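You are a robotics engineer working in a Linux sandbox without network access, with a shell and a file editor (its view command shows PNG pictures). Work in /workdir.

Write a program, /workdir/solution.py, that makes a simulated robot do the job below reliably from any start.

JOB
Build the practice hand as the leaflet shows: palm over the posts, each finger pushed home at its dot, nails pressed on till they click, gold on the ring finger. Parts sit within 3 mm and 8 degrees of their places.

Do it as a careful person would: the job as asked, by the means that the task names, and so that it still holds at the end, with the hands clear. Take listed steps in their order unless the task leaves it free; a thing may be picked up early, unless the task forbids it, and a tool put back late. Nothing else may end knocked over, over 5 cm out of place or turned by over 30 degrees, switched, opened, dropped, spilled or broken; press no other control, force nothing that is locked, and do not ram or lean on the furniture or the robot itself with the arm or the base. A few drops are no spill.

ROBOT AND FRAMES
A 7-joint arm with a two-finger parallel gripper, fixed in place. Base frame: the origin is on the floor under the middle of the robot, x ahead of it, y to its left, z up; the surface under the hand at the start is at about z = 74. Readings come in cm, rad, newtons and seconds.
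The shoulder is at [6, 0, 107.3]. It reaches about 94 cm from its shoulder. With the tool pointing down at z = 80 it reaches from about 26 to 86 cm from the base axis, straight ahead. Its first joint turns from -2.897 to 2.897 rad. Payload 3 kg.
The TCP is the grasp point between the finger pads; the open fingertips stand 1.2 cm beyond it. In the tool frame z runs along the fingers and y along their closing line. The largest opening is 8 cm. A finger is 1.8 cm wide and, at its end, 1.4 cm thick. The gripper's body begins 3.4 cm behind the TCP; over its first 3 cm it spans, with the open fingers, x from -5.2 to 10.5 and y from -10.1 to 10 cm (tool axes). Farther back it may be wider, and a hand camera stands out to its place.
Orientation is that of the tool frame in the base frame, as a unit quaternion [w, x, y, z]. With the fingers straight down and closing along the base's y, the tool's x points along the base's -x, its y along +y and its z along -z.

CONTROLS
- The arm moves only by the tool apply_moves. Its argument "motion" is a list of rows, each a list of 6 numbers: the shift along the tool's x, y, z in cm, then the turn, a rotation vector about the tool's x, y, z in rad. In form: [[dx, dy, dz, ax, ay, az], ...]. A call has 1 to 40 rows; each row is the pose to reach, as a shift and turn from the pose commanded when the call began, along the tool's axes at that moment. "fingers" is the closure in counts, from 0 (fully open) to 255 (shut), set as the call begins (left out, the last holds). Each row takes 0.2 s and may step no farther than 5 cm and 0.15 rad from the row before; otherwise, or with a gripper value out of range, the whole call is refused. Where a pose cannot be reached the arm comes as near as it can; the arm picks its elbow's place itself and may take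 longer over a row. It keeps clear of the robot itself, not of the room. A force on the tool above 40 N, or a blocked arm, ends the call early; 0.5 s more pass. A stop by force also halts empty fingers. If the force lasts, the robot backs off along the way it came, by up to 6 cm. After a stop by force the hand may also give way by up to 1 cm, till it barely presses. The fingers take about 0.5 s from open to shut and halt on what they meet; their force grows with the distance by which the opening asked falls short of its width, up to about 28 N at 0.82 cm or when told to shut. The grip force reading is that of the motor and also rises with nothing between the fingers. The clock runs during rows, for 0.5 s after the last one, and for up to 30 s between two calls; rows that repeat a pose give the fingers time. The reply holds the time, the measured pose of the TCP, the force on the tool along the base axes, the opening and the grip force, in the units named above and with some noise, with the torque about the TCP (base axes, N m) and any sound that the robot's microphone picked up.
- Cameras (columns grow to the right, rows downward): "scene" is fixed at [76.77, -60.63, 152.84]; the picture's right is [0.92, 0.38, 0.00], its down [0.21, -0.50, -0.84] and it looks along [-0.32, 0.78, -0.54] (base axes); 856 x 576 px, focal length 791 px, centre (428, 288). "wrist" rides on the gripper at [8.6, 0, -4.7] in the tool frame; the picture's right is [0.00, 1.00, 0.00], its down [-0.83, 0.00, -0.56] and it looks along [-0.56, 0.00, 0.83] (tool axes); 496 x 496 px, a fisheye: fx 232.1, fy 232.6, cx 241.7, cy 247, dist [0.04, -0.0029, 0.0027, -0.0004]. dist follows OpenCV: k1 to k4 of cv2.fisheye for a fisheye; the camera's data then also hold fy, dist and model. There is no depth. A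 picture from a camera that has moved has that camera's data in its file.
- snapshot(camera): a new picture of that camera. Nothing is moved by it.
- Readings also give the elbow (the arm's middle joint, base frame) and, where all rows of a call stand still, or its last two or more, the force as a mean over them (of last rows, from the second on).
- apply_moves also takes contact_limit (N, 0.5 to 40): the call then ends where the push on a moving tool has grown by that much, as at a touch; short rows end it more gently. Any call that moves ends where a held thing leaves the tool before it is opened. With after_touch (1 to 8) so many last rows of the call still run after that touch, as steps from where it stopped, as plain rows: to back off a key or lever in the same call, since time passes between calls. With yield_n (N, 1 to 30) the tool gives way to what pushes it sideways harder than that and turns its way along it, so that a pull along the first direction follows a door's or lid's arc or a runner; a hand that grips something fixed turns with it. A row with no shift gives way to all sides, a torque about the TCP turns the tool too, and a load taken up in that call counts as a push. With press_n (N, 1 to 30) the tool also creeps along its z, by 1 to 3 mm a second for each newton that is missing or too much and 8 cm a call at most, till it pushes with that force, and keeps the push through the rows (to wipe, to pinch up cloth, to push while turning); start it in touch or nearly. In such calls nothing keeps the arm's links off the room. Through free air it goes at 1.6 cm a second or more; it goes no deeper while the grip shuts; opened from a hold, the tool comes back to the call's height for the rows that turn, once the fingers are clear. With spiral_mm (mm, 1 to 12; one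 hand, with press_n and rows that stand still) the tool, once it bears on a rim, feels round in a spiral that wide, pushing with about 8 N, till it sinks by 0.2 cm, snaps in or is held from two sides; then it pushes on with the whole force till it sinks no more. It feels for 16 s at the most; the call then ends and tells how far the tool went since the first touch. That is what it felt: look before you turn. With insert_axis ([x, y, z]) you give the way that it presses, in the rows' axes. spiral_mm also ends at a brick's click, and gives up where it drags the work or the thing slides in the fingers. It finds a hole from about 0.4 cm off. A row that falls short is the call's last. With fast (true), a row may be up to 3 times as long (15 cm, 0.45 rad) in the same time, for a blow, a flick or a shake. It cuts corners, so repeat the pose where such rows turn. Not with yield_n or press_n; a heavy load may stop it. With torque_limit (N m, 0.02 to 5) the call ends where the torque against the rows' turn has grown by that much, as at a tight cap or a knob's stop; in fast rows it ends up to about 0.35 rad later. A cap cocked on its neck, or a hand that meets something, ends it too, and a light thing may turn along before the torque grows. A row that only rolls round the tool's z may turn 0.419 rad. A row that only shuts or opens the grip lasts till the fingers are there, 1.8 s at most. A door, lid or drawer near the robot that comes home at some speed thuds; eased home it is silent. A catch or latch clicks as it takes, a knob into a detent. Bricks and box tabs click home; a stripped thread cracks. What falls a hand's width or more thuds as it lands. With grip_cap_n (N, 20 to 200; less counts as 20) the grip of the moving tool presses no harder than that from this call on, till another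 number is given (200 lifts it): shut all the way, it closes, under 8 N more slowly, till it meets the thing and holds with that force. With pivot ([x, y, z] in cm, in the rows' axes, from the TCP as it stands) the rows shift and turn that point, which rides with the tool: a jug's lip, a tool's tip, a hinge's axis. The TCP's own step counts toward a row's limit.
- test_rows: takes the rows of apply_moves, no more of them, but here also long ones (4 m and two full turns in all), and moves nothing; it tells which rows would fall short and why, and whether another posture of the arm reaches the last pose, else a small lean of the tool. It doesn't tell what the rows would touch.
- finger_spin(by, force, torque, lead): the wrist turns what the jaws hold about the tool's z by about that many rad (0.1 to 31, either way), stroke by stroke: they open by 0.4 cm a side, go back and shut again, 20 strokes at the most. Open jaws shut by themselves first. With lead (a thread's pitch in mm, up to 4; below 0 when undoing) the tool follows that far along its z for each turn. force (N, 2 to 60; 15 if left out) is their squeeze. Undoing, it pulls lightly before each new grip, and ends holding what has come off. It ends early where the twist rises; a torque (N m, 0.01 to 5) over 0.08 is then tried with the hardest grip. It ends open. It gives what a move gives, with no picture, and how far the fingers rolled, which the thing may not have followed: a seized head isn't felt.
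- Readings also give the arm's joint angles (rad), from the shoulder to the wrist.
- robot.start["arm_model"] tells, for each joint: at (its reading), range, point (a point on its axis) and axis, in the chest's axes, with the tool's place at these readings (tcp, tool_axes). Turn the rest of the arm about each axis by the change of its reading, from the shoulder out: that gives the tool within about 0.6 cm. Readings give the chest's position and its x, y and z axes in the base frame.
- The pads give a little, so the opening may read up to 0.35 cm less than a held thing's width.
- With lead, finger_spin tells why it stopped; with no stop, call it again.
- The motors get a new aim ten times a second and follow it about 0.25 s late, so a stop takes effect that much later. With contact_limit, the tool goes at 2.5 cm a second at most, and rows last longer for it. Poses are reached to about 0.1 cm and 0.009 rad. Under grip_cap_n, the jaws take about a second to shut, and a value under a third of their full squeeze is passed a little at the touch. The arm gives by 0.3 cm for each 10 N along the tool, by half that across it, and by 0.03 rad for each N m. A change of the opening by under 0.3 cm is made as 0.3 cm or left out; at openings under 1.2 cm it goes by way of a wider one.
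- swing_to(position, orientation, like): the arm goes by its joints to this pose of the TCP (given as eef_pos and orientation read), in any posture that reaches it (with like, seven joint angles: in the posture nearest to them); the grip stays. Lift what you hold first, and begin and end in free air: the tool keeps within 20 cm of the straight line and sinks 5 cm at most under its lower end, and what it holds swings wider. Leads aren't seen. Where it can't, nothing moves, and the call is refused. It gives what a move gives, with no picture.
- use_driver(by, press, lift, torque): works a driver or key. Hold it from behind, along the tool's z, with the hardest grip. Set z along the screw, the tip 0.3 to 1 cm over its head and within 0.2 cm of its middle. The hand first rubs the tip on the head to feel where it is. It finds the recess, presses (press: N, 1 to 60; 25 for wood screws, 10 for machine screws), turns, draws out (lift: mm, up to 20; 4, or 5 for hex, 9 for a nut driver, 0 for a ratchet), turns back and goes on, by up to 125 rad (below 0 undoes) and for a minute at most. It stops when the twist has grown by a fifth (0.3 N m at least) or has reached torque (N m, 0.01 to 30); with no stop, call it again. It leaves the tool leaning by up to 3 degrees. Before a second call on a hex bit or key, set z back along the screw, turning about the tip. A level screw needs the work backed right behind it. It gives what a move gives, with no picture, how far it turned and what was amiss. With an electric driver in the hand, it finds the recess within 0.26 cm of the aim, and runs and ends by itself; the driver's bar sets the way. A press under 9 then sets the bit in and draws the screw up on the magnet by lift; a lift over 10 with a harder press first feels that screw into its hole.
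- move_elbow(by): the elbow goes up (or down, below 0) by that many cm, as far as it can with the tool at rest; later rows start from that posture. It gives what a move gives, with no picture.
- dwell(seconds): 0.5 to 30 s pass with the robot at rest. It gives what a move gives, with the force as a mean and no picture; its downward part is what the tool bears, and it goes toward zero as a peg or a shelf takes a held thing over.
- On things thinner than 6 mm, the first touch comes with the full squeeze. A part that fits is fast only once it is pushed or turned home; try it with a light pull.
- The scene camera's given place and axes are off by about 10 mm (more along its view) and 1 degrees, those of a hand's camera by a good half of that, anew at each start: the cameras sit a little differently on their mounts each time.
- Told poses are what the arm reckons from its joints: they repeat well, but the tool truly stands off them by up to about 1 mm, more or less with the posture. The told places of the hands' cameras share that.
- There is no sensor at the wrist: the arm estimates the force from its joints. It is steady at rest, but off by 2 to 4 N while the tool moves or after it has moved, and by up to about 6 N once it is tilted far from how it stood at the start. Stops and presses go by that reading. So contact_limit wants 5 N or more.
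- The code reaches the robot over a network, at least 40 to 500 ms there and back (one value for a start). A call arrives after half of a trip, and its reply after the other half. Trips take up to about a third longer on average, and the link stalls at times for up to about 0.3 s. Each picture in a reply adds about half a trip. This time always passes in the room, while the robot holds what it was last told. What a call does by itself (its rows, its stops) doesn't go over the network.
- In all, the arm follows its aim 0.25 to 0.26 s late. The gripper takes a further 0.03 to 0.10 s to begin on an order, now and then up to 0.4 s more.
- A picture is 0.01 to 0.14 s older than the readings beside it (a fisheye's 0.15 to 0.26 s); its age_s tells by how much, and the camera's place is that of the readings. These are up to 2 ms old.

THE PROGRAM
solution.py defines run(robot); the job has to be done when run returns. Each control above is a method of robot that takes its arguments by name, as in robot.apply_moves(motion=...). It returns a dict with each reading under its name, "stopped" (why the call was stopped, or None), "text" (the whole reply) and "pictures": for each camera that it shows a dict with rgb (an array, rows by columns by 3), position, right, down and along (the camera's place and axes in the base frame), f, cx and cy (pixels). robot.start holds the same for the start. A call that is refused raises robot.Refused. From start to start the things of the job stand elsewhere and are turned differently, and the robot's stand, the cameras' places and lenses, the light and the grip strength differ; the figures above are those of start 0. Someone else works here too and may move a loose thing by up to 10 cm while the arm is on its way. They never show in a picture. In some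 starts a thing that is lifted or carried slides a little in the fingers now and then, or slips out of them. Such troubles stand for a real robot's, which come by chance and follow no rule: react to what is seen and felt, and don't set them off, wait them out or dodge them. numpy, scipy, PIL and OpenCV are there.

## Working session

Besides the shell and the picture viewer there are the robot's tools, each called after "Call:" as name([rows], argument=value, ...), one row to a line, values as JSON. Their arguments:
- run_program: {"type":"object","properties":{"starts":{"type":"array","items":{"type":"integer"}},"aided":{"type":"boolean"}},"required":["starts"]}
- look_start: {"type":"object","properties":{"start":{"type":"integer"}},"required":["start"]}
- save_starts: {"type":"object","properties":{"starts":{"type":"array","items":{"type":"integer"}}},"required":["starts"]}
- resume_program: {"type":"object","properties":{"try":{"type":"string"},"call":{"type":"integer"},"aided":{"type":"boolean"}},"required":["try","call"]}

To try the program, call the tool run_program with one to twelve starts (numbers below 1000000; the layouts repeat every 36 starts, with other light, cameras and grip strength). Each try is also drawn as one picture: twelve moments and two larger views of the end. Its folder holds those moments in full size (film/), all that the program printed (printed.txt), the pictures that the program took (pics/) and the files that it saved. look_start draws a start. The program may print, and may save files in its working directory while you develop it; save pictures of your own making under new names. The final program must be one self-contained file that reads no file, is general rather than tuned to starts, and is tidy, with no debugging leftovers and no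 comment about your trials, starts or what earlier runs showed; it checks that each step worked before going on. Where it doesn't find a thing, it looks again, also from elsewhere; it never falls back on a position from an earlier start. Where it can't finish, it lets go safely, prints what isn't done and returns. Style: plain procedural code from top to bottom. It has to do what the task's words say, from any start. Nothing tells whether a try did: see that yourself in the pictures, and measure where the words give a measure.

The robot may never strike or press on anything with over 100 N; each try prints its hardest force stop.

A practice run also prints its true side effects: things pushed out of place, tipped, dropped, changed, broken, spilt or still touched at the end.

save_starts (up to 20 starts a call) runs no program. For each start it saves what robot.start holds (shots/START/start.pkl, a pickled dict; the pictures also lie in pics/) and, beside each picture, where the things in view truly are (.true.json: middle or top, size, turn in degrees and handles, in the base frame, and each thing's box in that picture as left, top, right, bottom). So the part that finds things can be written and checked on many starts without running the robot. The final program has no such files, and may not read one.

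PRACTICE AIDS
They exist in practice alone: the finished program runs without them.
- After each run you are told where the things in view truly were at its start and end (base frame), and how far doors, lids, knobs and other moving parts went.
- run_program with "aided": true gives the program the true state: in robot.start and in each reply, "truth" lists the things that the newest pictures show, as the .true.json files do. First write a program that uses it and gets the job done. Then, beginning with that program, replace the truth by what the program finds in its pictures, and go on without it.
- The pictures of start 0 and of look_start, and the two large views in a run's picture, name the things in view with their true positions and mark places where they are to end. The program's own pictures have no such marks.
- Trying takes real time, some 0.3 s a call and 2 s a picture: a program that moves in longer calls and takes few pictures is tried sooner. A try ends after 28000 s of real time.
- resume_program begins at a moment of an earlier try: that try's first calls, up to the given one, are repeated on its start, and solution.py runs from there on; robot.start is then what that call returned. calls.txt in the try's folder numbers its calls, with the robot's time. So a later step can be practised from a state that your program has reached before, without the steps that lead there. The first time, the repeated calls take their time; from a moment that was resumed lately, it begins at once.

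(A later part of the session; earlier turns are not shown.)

```bash
cd /workdir && cat src/p5_handling.py src/p6_recovery.py
```

```text
# ---------------------------------------------------------------- taking hold and putting down

def grips_for(name):
    """The ways to hold a part so that it can be put in its place."""
    for backwards, degrees in lattice((0, 1), range(-39, 16, 3)):
        heading, pitch = np.pi * backwards, np.radians(degrees)
        lean = np.sin(pitch) * (-1 if backwards else 1)
        cost = abs(degrees) / 10 + 2 * backwards
        if name == 'palm':
            if degrees > -30:
                yield Grip(tool_at((-1.2, 0, 2.3), heading, pitch), FULL_OPENING, cost + 3 * backwards)
        elif name in FINGERS:
            length, middle = FINGERS[name]['length'], -0.3 - FINGERS[name]['length'] / 2
            places = [(middle, 0), (2.0 - length, 0), (-1.8, 0), (1.0 - length, -2.6), (-1.0, 2.6)]
            for (x, slide), roll in lattice(places, (0.0, -0.2, 0.2)):
                yield Grip(tips_at((x, 0, 0.35 + 0.8 * abs(lean) + 0.5 * abs(roll)), heading, pitch, roll), FINGERS[name]['width'] + 1.1,
                           cost + 0.5 * abs(x - middle) + 15 * abs(roll) + 2 * abs(slide), slide=slide)
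        else:
            for turn in np.radians(np.arange(-30, 31, 5)):
                yield Grip(tips_at((-0.2 + lean, 0, -0.17 + 0.6 * abs(lean)), heading, pitch), 2.8, cost + 7 * abs(turn), turn)


def spine_of(name, pose):
    """Points along the middle of a finger or a nail."""
    return apply(pose, [(x, 0, 0) for x in (np.linspace(0.7 - FINGERS[name]['length'], -0.7, 10) if name in FINGERS else (0, -1))])


def back_of(name, pose):
    """Points on the upper side of a finger."""
    length, width = FINGERS[name]['length'], FINGERS[name]['width']
    x, angle = np.array(lattice(np.linspace(0.3 - length, 0, 20), np.linspace(0, np.pi, 13))).T
    height = np.interp(x, (HOLE_INSET - length, -DOT_INSET), (HOLE_HEIGHT, DOT_HEIGHT))
    return apply(pose, np.c_[x, width / 2 * np.cos(angle), height / 2 * (1 + np.sin(angle))])


def lifted_clear(bot, name, pose, opening):
    """Raises a grip as far as needed for the jaws to stay above the stand's edge, and not to catch a finger along with a nail."""
    corners = apply(pose, [(x * JAW[0] / 2, y * (opening / 2 + JAW[1]), FINGERTIP) for x, y in lattice((-1, 1), (-1, 1))])
    if bot['parts'][name][2, 3] < TABLE + STAND_SIZE[2] - 0.3 and on_stand(bot, corners, 0.3).any():
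        pose = raised(pose, max(0.0, TABLE + STAND_SIZE[2] + 0.05 - corners[:, 2].min()))
    if name not in NAILS or not on_stand(bot, pose[:3, 3], 3.0):
        return pose
    backs = np.concatenate([back_of(finger, bot['parts'][finger]) for finger in FINGERS])
    for lift in np.arange(0, 2.0, 0.05):
        x, y, z = apply(inv(raised(pose, lift)), backs).T
        if not np.any((np.abs(x) < JAW[0] / 2 + 0.05) & (np.abs(y) < opening / 2 + JAW[1]) & (z < FINGERTIP + 0.05)):
            break
    return raised(pose, lift)


def obstacles(bot, name):
    """The holders and the small parts other than this one, as discs: pairs of a point and a radius."""
    return [(holder, 0.7) for holder in bot['holders']] + [
        (point, 1.05 if other in FINGERS else 0.7)
        for other, part in bot['parts'].items() if other not in (name, 'palm') for point in spine_of(other, part)]


def hindrance(bot, name, pose, opening):
    """A cost for bringing the open jaws down at a pose: for what is known to be there, and for having failed there."""
    points, radii = zip(*obstacles(bot, name))
    x, y, _ = np.abs(apply(inv(levelled(pose @ frame(z=FINGERTIP))), points)).T
    overlap = radii + np.minimum(JAW[0] / 2 - x, JAW[1] / 2 - np.abs(y - opening / 2 - JAW[1] / 2))
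    return 10 * max(0.0, overlap.max()) + sum(12 * np.exp(-norm((pose - tried)[:2] @ (0, 0, FINGERTIP, 1)))
                                              * np.cos(yaw_of(pose) - yaw_of(tried)) ** 4 for tried in bot['blocked'])


def plan(bot, name, targets, grips=None):
    """The handiest grip that serves both where the part is and at one of the targets, and that target; the first is preferred."""
    part, best = bot['parts'][name], (np.inf, None, None)
    for grip in sorted(grips or grips_for(name), key=lambda grip: grip.cost):
        start = part @ frame(grip.slide, yaw=grip.turn) @ grip.pose
        if grip.cost > best[0] or not usable(bot, start):
            continue
        lift = lifted_clear(bot, name, start, grip.opening)[2, 3] - start[2, 3]
        cost = grip.cost + hindrance(bot, name, start, grip.opening) + lift * (3 - grip.pose[0, 3] if name in FINGERS else 50)
        cost += 0 if lift == 0 else 20 * abs(start[2, 0]) + 20 * abs(start[2, 1])
        cost += 3 * max(0.0, TABLE + BOARD + HOLDER_HEIGHT + 0.8 - body_height(start)) if name in NAILS else 0
        for rank, target in enumerate(targets):
            spare = min(spare_reach(bot, start), spare_reach(bot, target @ grip.pose))
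            total = cost + 10 * rank + 2 * max(0.0, 2.5 - spare)
            if total < best[0] and usable(bot, target @ grip.pose):
                best = total, grip, target
    if best[1] is None:
        raise Trouble('the %s cannot be reached' % name)
    print('   plan', name, 'cost %.1f own %.1f turn %.0f slide %.1f' % (best[0], best[1].cost, np.degrees(best[1].turn), best[1].slide), pp(best[1].pose), [t is best[2] for t in targets])  #D
    return best[1:]


def confirm(bot, name):
    """A last look at a part from above its grip. Refines its pose, or reports that it has moved."""
    model, known, view = model_of(name), bot['parts'][name], look(bot)
    pose, share, _ = measure(bot, [view], model, known, LYING, (7, 4, 2.5, 1.5))
    shift = norm(apply(pose, model['centre']) - apply(known, model['centre']))
    print('   confirm', name, round(share, 2), pp(inv(known) @ pose))  #D
    if share < 0.45 or shift > 0.5:
        raise Trouble('the %s is not where it was' % name)
    bot['parts'][name] = measure(bot, bot['views'][name] + [view], model, known, LEVEL, (2.5, 1.5))[0]
    return bot['parts'][name]


def pick(bot, name, grip):
    """Shuts the jaws on a part that has just been located. Gives its pose in the tool's frame."""
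    thinnest, hover, slack = (4.0, 5.0, 0.25) if name == 'palm' else (0.8, 2.4, 0.4) if name in FINGERS else (EMPTY, 2.0, 0.25)
    part = bot['parts'][name]
    travel(bot, raised(part @ frame(yaw=grip.turn) @ grip.pose, hover), fingers=counts(max(grip.opening, 3.0)))
    part = (part if bot['upset'].get(name) else confirm(bot, name)) @ frame(yaw=grip.turn)
    entry, end = (lifted_clear(bot, name, part @ frame(slide) @ grip.pose, grip.opening) for slide in (grip.slide, 0))
    go(bot, at_height(entry, bot['aim'][2, 3] - 0.3), step=1.0, fingers=counts(grip.opening))
    if nudge(bot, entry, 8, 0.4) > slack or (grip.slide and nudge(bot, end, 8, 0.3) > slack):
        bot['blocked'].append(entry)
        raise Trouble('the jaws met something on the way down to the %s' % name)
    reached = set_jaws(bot, 0)
    print('   gripped', name, reached, pp(inv(part @ grip.pose) @ bot['tool'] @ TOOL_DOWN))  #D
    if not thinnest < reached < grip.opening - 0.4 or bot['tool'][2, 3] > end[2, 3] + slack + 0.15:
        bot['blocked'].append(entry)
        raise Trouble('the jaws did not get the %s' % name)
    landing = (inv(part) @ bot['tool'])[:3, 3] - grip.pose[:3, 3]
    bot['holding'], bot['blocked'] = name, []
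    return inv(frame(landing[0], 0, landing[2]) @ grip.pose)


def carry(bot, name, held, pose):
    """Brings the part in the jaws to a pose, no higher than the hand calls for, and makes sure that it came along."""
    end = pose @ inv(held)
    posts = apply(bot['stand'], POSTS_ON_STAND + (0,))
    past_posts = name == 'palm' or min(norm(passed[:2, 3] - posts[:2]) for passed in path(bot, bot['aim'], end, 1.0)) < 8.5
    underside = posts[2] + 0.6 + (POST_HEIGHT if past_posts else PALM_HEIGHT)
    height = underside + (PIN_LENGTH if name in NAILS else 0) + end[2, 3] - pose[2, 3]
    try:
        travel(bot, end, step=2.5, height=height)
    finally:
        bot['parts'][name] = at_height(bot['tool'] @ held, resting_at(bot, name, bot['tool'][:3, 3])[2, 3])
    if bot['reply']['width'] < EMPTY:
        raise Trouble('the %s slipped out of the jaws' % name)


def palm_in_hand(bot, view, held):
    """Measures how the palm sits in the jaws now."""
    pose = measure(bot, [view], held_palm_model(), view['tool'] @ held, SLIDING, (20, 16, 12, 8, 5))[0]
    pose, share, _ = measure(bot, [view], held_palm_model(), pose, LOOSE)
    print('   in hand palm', round(share, 2), pp(inv(view['tool'] @ held) @ pose))  #D
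    return inv(view['tool']) @ pose if share > 0.5 else held


def nail_in_hand(bot, view, name, held):
    """Measures how far a nail sits to one side of the tool."""
    pose, share, _ = measure(bot, [view], model_of(name), view['tool'] @ held, (0, 0.06, 0.1, 0, 0, 0), (5, 3, 2, 1.5))
    print('   in hand', name, round(share, 2), pp(inv(view['tool'] @ held) @ pose))  #D
    return held @ frame(0, offset(pose, view['tool'] @ held)[1]) if share > 0.45 else held


def let_go(bot, clearance=0.8):
    """Opens the jaws just enough and lifts them clear."""
    bot['holding'] = None
    set_jaws(bot, bot['reply']['width'] + clearance)
    move(bot, raised(bot['tool'], 3.0), step=1.0)


def set_down(bot, name, held, pose):
    """Lowers the part from above a pose until it rests, and lets go. Gives False if something is in the way."""
    if nudge(bot, raised(pose, 0.45) @ inv(held), 6, 0.25) > 0.25:
        go(bot, raised(bot['tool'], 1.0), step=0.5)
        return False
    if nudge(bot, raised(pose, -0.3) @ inv(held), 5, 0.08) < 0.05 and not bot['reply']['stopped']:
        nudge(bot, at_height(pose, TABLE - 0.2) @ inv(held), 5, 0.1)
    rest = levelled(bot['tool'] @ held)
    bot['parts'][name] = at_height(rest, pose[2, 3]) if abs(rest[2, 3] - pose[2, 3]) < 0.5 else rest
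    print('   set down', name, pp(inv(pose) @ bot['tool'] @ held))  #D
    let_go(bot)
    return True


def put(bot, name, held, *places):
    """Sets the part in the jaws down at the first of these places that is free. Tells whether that was the very first."""
    for place in places:
        carry(bot, name, held, raised(place, POST_HEIGHT + 1.0 if name == 'palm' else 2.2))
        if set_down(bot, name, held, place):
            return place is places[0]
    raise Trouble('there is no free place for the %s' % name)


def get_clear(bot):
    """After any trouble: puts down what the jaws still hold, where they are, and lifts them."""
    bot['aim'] = bot['tool']
    if bot['holding'] and bot['reply']['width'] > EMPTY:
        nudge(bot, at_height(bot['tool'], TABLE + FINGERTIP), 5, 0.15)
    bot['holding'] = None
    if bot['reply']['grasp_force'] > 5:
        set_jaws(bot, bot['reply']['width'] + 0.8)
    move(bot, raised(bot['tool'], max(1.0, TRAVEL_HEIGHT + 1 - bot['tool'][2, 3])), step=1.5)


def insist(bot, step, *arguments, tries=6):
    """Repeats a step until it tells that its work is done."""
    reason = 'it did not stay in place'
    for _ in range(tries):
        try:
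            lift_elbow(bot)
            if step(bot, *arguments) is not False:
                return
        except Trouble as trouble:
            reason = str(trouble)
            get_clear(bot)
            if isinstance(trouble, Lost):
                break
            print('Trying again:', reason)
    raise Trouble(reason)


# ---------------------------------------------------------------- setting fallen parts right

def roll_over(bot, name):
    """Turns a finger that lies on its side or back by a quarter, by easing it over the edge of the stand."""
    middle = -FINGERS[name]['length'] / 2
    edge = bot['stand'] @ frame(-7.5, -STAND_SIZE[1] / 2)
    grip, place = plan(bot, name, [edge @ frame(-middle, 1.1)])
    put(bot, name, pick(bot, name, grip), place)
    travel(bot, edge @ tips_at((0, 1.1, 2.5), 0), fingers=counts(4.6))
    if nudge(bot, edge @ tips_at((0, 1.1, 0.4), 0), 8, 0.4) > 0.4:
        raise Trouble('the jaws met something beside the %s' % name)
    go(bot, edge @ tips_at((0, 0, 0.4), 0), step=0.5)
    go(bot, edge @ tips_at((0, -2.2, 0.4), 0), step=0.12, settle=2)
    go(bot, raised(bot['aim'], 3.0), step=1.5)
    bot['parts'][name] = at_height(edge @ frame(-middle, -1.1), TABLE)


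def find_bench(bot):
    """The room that the palm leaves on its board, with x pointing away from the straightest four of the nails' holders."""
    def axes(points):
        return np.linalg.svd((points - points.mean(0))[:, :2])

    four = min((np.delete(bot['holders'], k, axis=0) for k in range(len(NAILS))), key=lambda points: axes(points)[1][1])
    along, across = axes(four)[2]
    row = four.mean(0)[:2] + along * np.median((bot['holders'] - four.mean(0))[:, :2] @ along)
    across = across * np.sign(across @ (apply(bot['parts']['palm'], (-4.75, -1.2, 0))[:2] - row))
    bench = frame(*row, TABLE + BOARD, np.arctan2(across[1], across[0]))
    return min((bench @ frame(7.0, y) for y in (-3.5, 3.5)), key=lambda place: norm(place[:2, 3]))


def places_on_bench(bot):
    """Where a nail can be laid down: best with its point the way that turning it over calls for."""
    return [bot['bench'] @ frame(0, 0, 0.45, np.pi + turn) for turn in (0, 0.3, -0.3, 1.0, -1.0, 2.0, -2.0, np.pi)]


def room_at(bot, name, points):
    """How far points are from the known things around a nail, and from the stand's edge on the nail's side of it."""
    palm = [(apply(bot['parts']['palm'], (x, 0, 0)), radius) for x, radius in ((-6.5, 4.3), (-1.5, 3.0), (1.5, 3.0))]
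    centres, radii = (np.array(column) for column in zip(*palm, *obstacles(bot, name)))
    gaps = np.min(norm(points[:, None, :2] - centres[:, :2], axis=2) - radii, axis=1)
    outside = np.max(np.abs(apply(inv(bot['stand']), points)[:, :2]) - np.array(STAND_SIZE[:2]) / 2, axis=1)
    return np.minimum(gaps, -outside if on_stand(bot, bot['parts'][name][:3, 3]) else outside)


def free_lane(bot, name):
    """The tool's poses at both ends of a push that takes a nail to more open ground, or None if there is no room for one."""
    middle = apply(bot['parts'][name], model_of(name)['centre'])
    best = (-np.inf, None)
    for angle, aside in lattice(np.radians(range(0, 360, 15)), (0, -0.4, 0.4, -0.8, 0.8, -1.1, 1.1)):
        lane = frame(*middle - (0, 0, 0.45), yaw_of(bot['stand']) + angle) @ frame(0, aside)
        width = room_at(bot, name, apply(lane, [(x, y, 0) for x, y in lattice(np.arange(-3.5, 4), (-JAW[1], 0, JAW[1]))])).min()
        goal = room_at(bot, name, apply(lane, [(4.5, -aside, 0)]))[0]
        for heading, pitch in lattice((0, np.pi), (0, 0.27, -0.25, -0.5)):
            ends = [lane @ tips_at((x, 0, JAW[0] / 2 * abs(np.sin(pitch))), heading, pitch) for x in (-2.5, 2.6)]
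            merit = 10 * min(width, 0.25) + min(goal, 3.0) - np.cos(angle) - abs(aside) - 2 * abs(pitch)
            if width > -0.2 and merit > best[0] and all(usable(bot, end) for end in ends):
                best = merit, ends
    return best[1]


def sweep(bot, name, start, end):
    """Pushes a nail along a lane with the shut jaws, at the height that they get down to behind it."""
    travel(bot, raised(start, 2.5), fingers=255)
    short = nudge(bot, start, 5, 0.15)
    print('   sweeping', name, round(short, 2), pp(inv(bot['stand']) @ start), pp(inv(bot['stand']) @ end))  #D
    if short > 0.1:
        go(bot, raised(start, short + 0.2), step=0.2)
    nudge(bot, at_height(end, bot['aim'][2, 3]), 6, 0.25)
    shift = bot['tool'][:2, 3] - start[:2, 3]
    go(bot, frame(*-0.1 * shift) @ raised(bot['tool'], 3.0), step=1.0)
    bot['parts'][name], bot['blocked'] = frame(*0.7 * shift) @ bot['parts'][name], []


def to_bench(bot, name):
    """Brings a loose nail to the bench in whichever grip finds room, or first pushes it to where there is room."""
    model, grips = model_of(name), []
    level = lying_level(bot['parts'][name], frame(*model['centre']))
    lowest = apply(bot['parts'][name], model['patches'][0]['points'])[:, 2].min()
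    for heading, shift in lattice(np.radians(np.arange(0, 360, 15)), np.linspace(-0.9, 0.9, 7)):
        slant = abs(np.sin(heading))
        for pitch, cost in ((0, 0), (-0.25, 2.5), (-0.5, 5), (-0.7, 45)):
            tips = frame(-0.5, yaw=heading) @ tips_at((shift + pitch * (1.2 + shift), 0, -0.3 - 0.8 * np.sin(pitch)), 0, pitch)
            grips.append(Grip(tips, 2.5 + 1.2 * slant, slant + 3 * abs(np.sin(2 * heading)) + 3 * abs(shift) + cost))
    bot['parts'][name], bot['upset'][name] = at_height(level, min(level[2, 3], lowest + 0.35)), True
    grip, place = plan(bot, name, places_on_bench(bot), grips)
    start = bot['parts'][name] @ grip.pose
    hemmed_in = lifted_clear(bot, name, start, grip.opening)[2, 3] > start[2, 3] + 0.3
    lane = free_lane(bot, name) if hemmed_in or len(bot['blocked']) > 2 else None
    if lane:
        sweep(bot, name, *lane)
    else:
        put(bot, name, pick(bot, name, grip), place)


def pinch(bot):
    """Shuts the jaws on a nail so lightly that it can swivel between the pads."""
    opening = 1.37
    for _ in range(14):
        set_jaws(bot, opening + 0.5)
        set_jaws(bot, opening)
        force = bot['reply']['grasp_force']
        print('   pinch', round(opening, 3), bot['reply']['width'], force)  #D
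        if 0.9 < force < 2.3:
            return
        opening += 0.01 if force > 1.5 else -0.01
    raise Trouble('the jaws did not get the nail')


def turn_over(bot, name):
    """Rights a nail that lies on its back: pinches it, tips its point down, and trails the point along the board till it lies.

    A pinch that tightens, or a hand that bears down, would drag the board along and ends the attempt.
    """
    nail = at_height(levelled(bot['parts'][name]), TABLE + BOARD)

    def jaws(ahead, height, pitch):
        return nail @ tips_at((-0.7 - ahead, 0, height + JAW[0] / 2 * abs(np.sin(pitch))), np.pi, pitch)

    bot['blocked'].append(jaws(0, 0, 0))
    travel(bot, jaws(0, 2.0, 0.28), fingers=counts(2.8))
    lift_elbow(bot)
    if nudge(bot, jaws(0, 0.07, 0.28), 6, 0.2) > 0.2:
        raise Trouble('the jaws met something on the way down to the %s' % name)
    pinch(bot)
    bot['blocked'] = []
    go(bot, jaws(0, 2.0, 0.28), jaws(-1.5, 2.0, -0.82), jaws(-1.5, 1.0, -0.82), step=0.8)
    for ahead, height, pitch in [(-1.3, 0.55, -0.82), (-0.5, 0.45, -0.82), (0.2, 0.4, -0.82), (0.9, 0.35, -0.82), (1.6, 0.3, -0.82),
                                 (2.0, 0.3, -0.62), (2.4, 0.3, -0.41), (2.8, 0.3, -0.2), (3.2, 0.3, 0.0)]:
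        move(bot, jaws(ahead, height, pitch), step=0.12)
        print('   trail', ahead, bot['reply']['width'], bot['reply']['grasp_force'], bot['reply']['force'])  #D
        if bot['reply']['grasp_force'] > 15 or bot['reply']['force'][2] > 10 or bot['reply']['stopped']:
            break
    let_go(bot, 1.0)
    bot['parts'][name] = nail @ frame(-0.5 - ahead, 0, PIN_LENGTH, np.pi)


def roll_upright(bot, name):
    """Rolls a nail that rests on one edge back onto its point, like a log under the shut jaws."""
    nail = bot['parts'][name]
    shell = apply(nail, model_of(name)['patches'][0]['points'])
    ridge = shell[np.argmax(shell[:, 2])]
    over = tips_at(ridge, bearing(bot, ridge)) @ frame(0, JAW[1] / 2)
    travel(bot, raised(over, 1.5), fingers=255)
    go(bot, raised(over, 0.4), step=0.4)
    feel(bot, raised(over, -0.4), 3)
    move(bot, frame(*1.12 * nail[2, 1] * nail[:2, 1]) @ bot['aim'], step=0.05, settle=2)
    go(bot, raised(bot['aim'], 0.5), step=0.1)


def set_nail_right(bot, name):
    """Does the next thing that a loose nail needs. Gives True once it rests on the bench on its pin and its point."""
    nail, upset = bot['parts'][name], bot['upset'][name]
    along, across, _, turn = offset(nail, places_on_bench(bot)[0])
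    if bot['blocked'] or np.hypot(along, across) > (2.0 if upset else 4.5) or (abs(turn) if upset else tilt_of(nail)) > 0.5:
        to_bench(bot, name)
    elif upset:
        turn_over(bot, name)
    elif abs(nail[2, 1]) > 0.2:
        roll_upright(bot, name)
    else:
        return True
    return False
```

```bash
cd /workdir && cat src/p7_steps.py
```

```text
# ---------------------------------------------------------------- the steps; each gives True once it sees its work done

def locate_posts(bot):
    """Where the palm belongs, from three views of the posts."""
    model = posts_model()
    for _ in range(2):
        guess = bot['stand'] @ frame(*POSTS_ON_STAND)
        views = []
        for x, y in ((-1, -5), (-1, 5), (-2, 0)):
            travel(bot, guess @ tool_at((x, y, 7), 0), fingers=0)
            views.append(look(bot))
        pose, score = find(bot, views[0], model, guess, 2.5, 0.12)
        pose, share, _ = measure(bot, views, model, pose, LYING, (8, 5, 3, 2))
        print('posts', round(score, 2), round(share, 2), pp(pose), versus('stand', pose @ inv(frame(*POSTS_ON_STAND))))  #D
        if score > 0.25 and share > 0.5:
            bot['stand'] = pose @ inv(frame(*POSTS_ON_STAND))
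            return pose
        find_stand(bot)
    raise Trouble('the posts are not to be found')


def mount_palm(bot):
    palm = locate(bot, 'palm')
    stand, score = find(bot, bot['views']['palm'][0], stand_model(), bot['stand'], 2, 0.15, 0.25)
    along, across, above, turn = offset(palm, stand @ frame(*POSTS_ON_STAND))
    print('   stand by palm', round(score, 2), pp(inv(bot['stand']) @ stand))  #D
    if score > 0.35 and np.hypot(along, across) < 2.2 and abs(above) < 0.25 and abs(turn) < 0.15 and tilt_of(palm) < 0.04:
        return True
    posts = locate_posts(bot)
    grip, target = plan(bot, 'palm', [posts, posts @ frame(-9.0)])
    held = pick(bot, 'palm', grip)
    if target is not posts:
        put(bot, 'palm', held, target, palm)
        return False
    carry(bot, 'palm', held, raised(posts, POST_HEIGHT + 1.0))
    for x, y in ((0, 0), (0, 0), (0.25, 0), (-0.25, 0), (0, 0.25), (0, -0.25)):
        held = palm_in_hand(bot, look(bot), held)
        place = posts @ frame(x, y)
        go(bot, raised(place, POST_HEIGHT + 0.4) @ inv(held), step=0.5)
        if nudge(bot, raised(place, 1.0) @ inv(held), 8, 0.15) < 0.4 and set_down(bot, 'palm', held, place):
            return False
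        go(bot, raised(place, POST_HEIGHT + 1.0) @ inv(held), step=0.5)
    put(bot, 'palm', held, palm)
    raise Trouble('the palm does not go over the posts')


def shift_hand(bot, palm):
    """Notes a new pose of the palm, and takes all that is on the stand to have moved along."""
    motion = palm @ inv(bot['parts']['palm'])
    bot['parts'].update({name: motion @ pose for name, pose in bot['parts'].items() if on_stand(bot, pose[:3, 3])}, palm=palm)


def follow_hand(bot):
    """Finds the palm anew, and with it the stand."""
    known = bot['parts']['palm']
    try:
        palm = levelled(locate(bot, 'palm'))
    finally:
        bot['parts']['palm'] = known
    shift_hand(bot, palm)
    bot['stand'] = at_height(palm, TABLE + STAND_SIZE[2]) @ inv(frame(*POSTS_ON_STAND))


def see_palm(bot, views):
    """Measures the palm on its posts again. Tells whether it is still about where it was."""
    pose, score = find(bot, views[0], palm_model(), bot['parts']['palm'], 1.5, 0.1)
    pose, share, _ = measure(bot, views, palm_model(), pose, LEVEL)
    print('   hand', round(score, 2), round(share, 2), pp(pose), versus('palm', pose))  #D
    if score < 0.2 or share < 0.5:
        return False
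    shift_hand(bot, pose)
    return True


def survey_hand(bot, name, guess):
    """Measures the palm, and a finger that should be near a pose in the palm's frame. Tells whether it is there."""
    for _ in range(2):
        palm = bot['parts']['palm']
        middle = apply(palm @ guess, (-0.35 * FINGERS[name]['length'], 0, 1.5))
        views = [look_at(bot, middle, 12, 0.15, roll, yaw_of(palm @ seat_of(name))) for roll in (-0.25, 0.25)]
        if see_palm(bot, views):
            break
        follow_hand(bot)
    pose, score = max((find(bot, view, finger_model(name), bot['parts']['palm'] @ guess, 2.0, 0.3) for view in views),
                      key=lambda found: found[1])
    pose, share, _ = measure(bot, views, finger_model(name), pose, LEVEL)
    print('   finger', name, round(score, 2), round(share, 2), pp(inv(bot['parts']['palm'] @ seat_of(name)) @ pose))  #D
    if score < 0.3 or share < 0.5:
        return False
    bot['parts'][name], bot['views'][name], bot['upset'][name] = pose, views, False
    return True


def is_home(bot, name):
    along, across, above, turn = offset(bot['parts'][name], bot['parts']['palm'] @ seat_of(name))
    return abs(along) < 0.13 and abs(across) < 0.2 and abs(above) < 0.25 and abs(turn) < 0.075


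def before_peg(bot, name):
    """Whether a finger lies lined up in front of its peg, or part of the way on it."""
    along, across, above, turn = offset(bot['parts'][name], bot['parts']['palm'] @ seat_of(name))
    return -4.5 < along < 0.4 and abs(across) < 0.8 and abs(above) < 0.3 and abs(turn) < 0.2


def push_home(bot, name):
    """Takes a finger near its tip, where the jaws clear its neighbours, and slides it onto its peg."""
    seat = bot['parts']['palm'] @ seat_of(name)
    along = offset(bot['parts'][name], seat)[0]
    held = pick(bot, name, Grip(tips_at((0.9 - FINGERS[name]['length'], 0, 0.25), 0), FINGERS[name]['width'] + 0.6))
    seat = at_height(seat, (bot['tool'] @ held)[2, 3])
    if along < -PEG_LENGTH - 0.1:
        go(bot, seat @ frame(-PEG_LENGTH - 0.4, 0, 0.03) @ inv(held), step=0.4)
    short = nudge(bot, seat @ frame(0.15, 0, 0.03) @ inv(held), 6, 0.1)
    print('   pushed', name, round(short, 2), pp(inv(seat) @ bot['tool'] @ held), bot['reply']['force'])  #D
    if short > 0.6:
        go(bot, seat @ frame(-PEG_LENGTH - 1.0, 0, 0.03) @ inv(held), step=0.3)
    bot['parts'][name] = levelled(bot['tool'] @ held)
    bot['aim'] = bot['tool']
    let_go(bot, 0.5)


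def bring_to_peg(bot, name):
    """Lays a finger in front of its peg, or onto the stand if it has to be gripped anew for that."""
    origin = bot['parts'][name]
    targets = [bot['parts']['palm'] @ seat_of(name) @ frame(-PEG_LENGTH - 1.5),
               bot['stand'] @ frame(-2.5, -8.5), bot['stand'] @ frame(-2.5, -9.5, 0, -0.4)]
    grip, target = plan(bot, name, targets)
    if not put(bot, name, pick(bot, name, grip), target, origin):
        follow_hand(bot)


def mount_finger(bot, name):
    lined_up = name in bot['parts'] and before_peg(bot, name)
    if not (lined_up and survey_hand(bot, name, inv(bot['parts']['palm']) @ bot['parts'][name]) and before_peg(bot, name)):
        locate(bot, name)
    if bot['upset'][name]:
        follow_hand(bot)
        roll_over(bot, name)
    elif not before_peg(bot, name):
        bring_to_peg(bot, name)
    elif lined_up and is_home(bot, name):
        return True
    elif lined_up:
        push_home(bot, name)
    return False


def bed_on_hand(bot, name):
    """Where a nail belongs when its finger is home and straight."""
    finger = NAILS[name]
    return at_height(bot['parts']['palm'] @ seat_of(finger), bot['parts'][finger][2, 3]) @ bed_of(finger)


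def nail_on(bot, name):
    """Measures a nail on its fingertip. Tells whether it is there."""
    model = model_of(name)
    for _ in range(2):
        bed = bed_on_hand(bot, name)
        views = [look_at(bot, apply(bed, (0.4, 0, 0.2)), 11, 0.15, roll, yaw_of(bed)) for roll in (-0.3, 0.3)]
        if see_palm(bot, views):
            break
        follow_hand(bot)
    pose, score = find(bot, views[0], model, bed, 0.8, 0.6)
    pose, share, _ = measure(bot, views, model, pose, LEVEL)
    print('   nail on', name, round(score, 2), round(share, 2), pp(inv(bed_on_hand(bot, name)) @ pose))  #D
    if score < 0.3 or share < 0.5 or pin_shows(bot, views, name, pose):
        return False
    bot['parts'][name], bot['views'][name], bot['upset'][name] = pose, views, False
    return True


def twist_on_finger(bot, name):
    """By how much a nail is turned on its finger, which may itself be swung a little on its peg."""
    _, across, _, turn = offset(bot['parts'][name], bed_on_hand(bot, name))
    return turn - across / bed_of(NAILS[name])[0, 3]


def straighten(bot, name, clicked):
    """Takes a nail on its fingertip and brings it, and the finger with it, into line. A clicked nail no longer turns."""
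    turn = twist_on_finger(bot, name)
    held = pick(bot, name, Grip(tips_at((-0.2, 0, -0.1), 0), 2.2 + abs(turn), turn=0.0 if clicked else -turn))
    bed = at_height(bed_on_hand(bot, name), (bot['tool'] @ held)[2, 3])
    nudge(bot, bed @ frame(yaw=turn if clicked else 0.0) @ inv(held), 8, 0.1)
    let_go(bot, 0.6)


def press(bot, name):
    """Presses a nail that sits in its hole with the shut jaws until it clicks."""
    over = at_height(levelled(bot['parts'][name]), bed_on_hand(bot, name)[2, 3])
    over = over @ tips_at((-0.1, 0, NAIL_SECTIONS[4][2]), 0)
    travel(bot, raised(over, 1.5), fingers=255)
    go(bot, raised(over, 0.55), step=0.4)
    feel(bot, raised(over, -1.6), 33)
    go(bot, raised(bot['aim'], 1.0), step=0.3)
    go(bot, raised(over, 2.5), step=0.5)


def hover_over_hole(bot, name, held):
    """Carries a nail over the hole of its finger. Gives its place there as seen from close by, and that view."""
    finger = NAILS[name]
    hole = dict(centre=(0, 0, 0), patches=[dict(kind='hole', points=circle(0, 0, 0, 0.19), whole=True)])
    for _ in range(2):
        bed = at_height(frame(*(bot['parts'][finger] @ bed_of(finger))[:3, 3], yaw_of(bed_on_hand(bot, name))),
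                        bed_on_hand(bot, name)[2, 3])
        heading = yaw_of(bed @ inv(held))
        carry(bot, name, held, frame(1.5 * np.cos(heading), 1.5 * np.sin(heading), 2.8) @ bed)
        view = dict(look(bot), opening=2 * NAIL_SECTIONS[4][1])
        seen, share, _ = measure(bot, [view], hole, bed, (1, 1, 0, 0, 0, 0))
        print('   hole', round(share, 2), pp(inv(bed) @ seen))  #D
        if share > 0.5 and norm(seen[:2, 3] - bed[:2, 3]) < 0.35:
            return frame(*0.5 * (seen[:3, 3] - bed[:3, 3])) @ bed, view
        survey_hand(bot, finger, seat_of(finger))
    return bed, view


def seat_pin(bot, held, bed):
    """Lowers a nail till its pin is in the hole, trying around the aim if it meets the rim. Tells whether it got in."""
    rings = [(radius * np.cos(angle), radius * np.sin(angle)) for radius, count in ((0.14, 6), (0.27, 10))
             for angle in 2 * np.pi * np.arange(count) / count]
    go(bot, raised(bed, 2.0) @ inv(held), step=0.8)
    rim = 0.0
    for x, y in [(0, 0)] + rings + [(0, 0)]:
        place = bed @ frame(x, y) @ inv(held)
        go(bot, raised(place, PIN_LENGTH + 0.5), step=0.3)
        sink_true(bot, raised(place, PIN_LENGTH + 0.1))
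        feel(bot, place, 5)
        height = bot['tool'][2, 3] - place[2, 3]
        print('   pin', round(x, 2), round(y, 2), pp(inv(bed) @ bot['tool'] @ held))  #D
        if bot['reply']['stopped'] or bot['reply']['width'] < NAIL_GRIPPED[0]:
            raise Trouble('the nail has shifted in the jaws')
        if height < max(0.28, rim - 0.33):
            return True
        rim = max(rim, height)
        go(bot, raised(place, PIN_LENGTH + 0.5), step=0.3)
    return False


def fasten_nail(bot, name):
    """Straightens or presses a nail that sits in its hole. Tells whether neither is needed any more."""
    along, across, above, _ = offset(bot['parts'][name], bed_on_hand(bot, name))
    attempts, clicked = bot['attempts'], bot['clicks'] > bot['clicks_before'][name]
    crooked = along < -0.17 or abs(across) > 0.15 or (abs(twist_on_finger(bot, name)) > 0.06 and not clicked)
    if crooked and attempts['straighten', name, clicked] < 3:
        attempts['straighten', name, clicked] += 1
        straighten(bot, name, clicked)
    elif clicked or (attempts['press', name] >= 2 and above < NAIL_PROUD):
        return True
    else:
        attempts['press', name] += 1
        press(bot, name)
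    return False


def mount_nail(bot, name):
    if name in bot['parts'] and norm(offset(bot['parts'][name], bed_on_hand(bot, name))[:2]) < 1.0 and nail_on(bot, name):
        return fasten_nail(bot, name)
    strayed = name in bot['parts'] and on_stand(bot, bot['parts'][name][:3, 3])
    if not strayed and not mount_finger(bot, NAILS[name]):
        return False
    nail = locate(bot, name)
    loose = bot['upset'][name] or tilt_of(nail) > 0.1 or not in_holder(bot, nail)
    if loose and not set_nail_right(bot, name):
        return False
    grip, _ = plan(bot, name, [bed_on_hand(bot, name)])
    held = pick(bot, name, grip)
    if not (ROLLED_WIDTH if loose else NAIL_GRIPPED[0]) < bot['reply']['width'] < NAIL_GRIPPED[1] + abs(grip.turn):
        bot['blocked'].append(bot['tool'])
        raise Trouble('the %s sits badly in the jaws' % name)
    bot['clicks_before'][name] = bot['clicks']
    go(bot, raised(bot['aim'], PIN_LENGTH + 0.3), step=0.3)
    bed, view = hover_over_hole(bot, name, held)
    held = nail_in_hand(bot, view, name, held)
    if not seat_pin(bot, held, bed):
        put(bot, name, held, at_height(frame(*bot['bench'][:3, 3], yaw_of(bed)), TABLE + BOARD + PIN_LENGTH))
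        raise Trouble('the pin of the %s does not find its hole' % name)
    bot['parts'][name] = at_height(bed_on_hand(bot, name), (bot['tool'] @ held)[2, 3])
    across = offset(bot['parts'][name], bed)[1]
    go(bot, frame(*across * bed[:3, 1]) @ bot['tool'], step=0.1)
    let_go(bot, 0.6)
    return False


def take_stock(bot):
    """Finds the small parts roughly. The farthest red nail goes to the little finger, whose grip suits a long reach."""
    search(bot, list(NAILS))
    if not all(name in bot['parts'] for name in NAILS):
        raise Trouble('some nails are not to be found')
    reds = [name for name in NAILS if name.startswith('red')]
    bot['parts'].update(zip(reds, sorted((bot['parts'][name] for name in reds), key=lambda pose: norm(pose[:2, 3] - bot['shoulder'][:2]))))
    bot['holders'] = [apply(bot['parts'][name], (-0.6, 0, 0)) + 0.6 * bot['stand'][:3, 0] for name in NAILS]
    bot['bench'] = find_bench(bot)
    search(bot, list(FINGERS), apply(bot['stand'], (0, 32, 0)))


def run(robot):
    robot = Spy(robot)  #D
    bot = connect(robot)
    steps = [('the palm', mount_palm, ())]
    steps += [('the %s finger' % name, mount_finger, (name,)) for name in FINGERS]
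    steps += [('the nail of the %s finger' % finger, mount_nail, (name,)) for name, finger in NAILS.items()]
    steps += [('the last check of the %s finger' % finger, mount_nail, (name,)) for name, finger in NAILS.items()]
    try:
        insist(bot, find_stand, tries=2)
        insist(bot, calibrate, tries=3)
        insist(bot, take_stock, tries=2)
        while steps:
            print('=====', steps[0][0], robot.n, bot['reply']['time'])  #D
            keep(bot, robot.n)  #D
            insist(bot, steps[0][1], *steps[0][2], tries=32)
            steps.pop(0)
    except Trouble as trouble:
        print('Stopped because %s. Not done: %s.' % (trouble, ', '.join(step[0] for step in steps)))
    else:
        print('The hand is built.')
    move(bot, at_height(bot['aim'], TABLE + 20), fingers=0)
    summary(robot, bot)  #D
```

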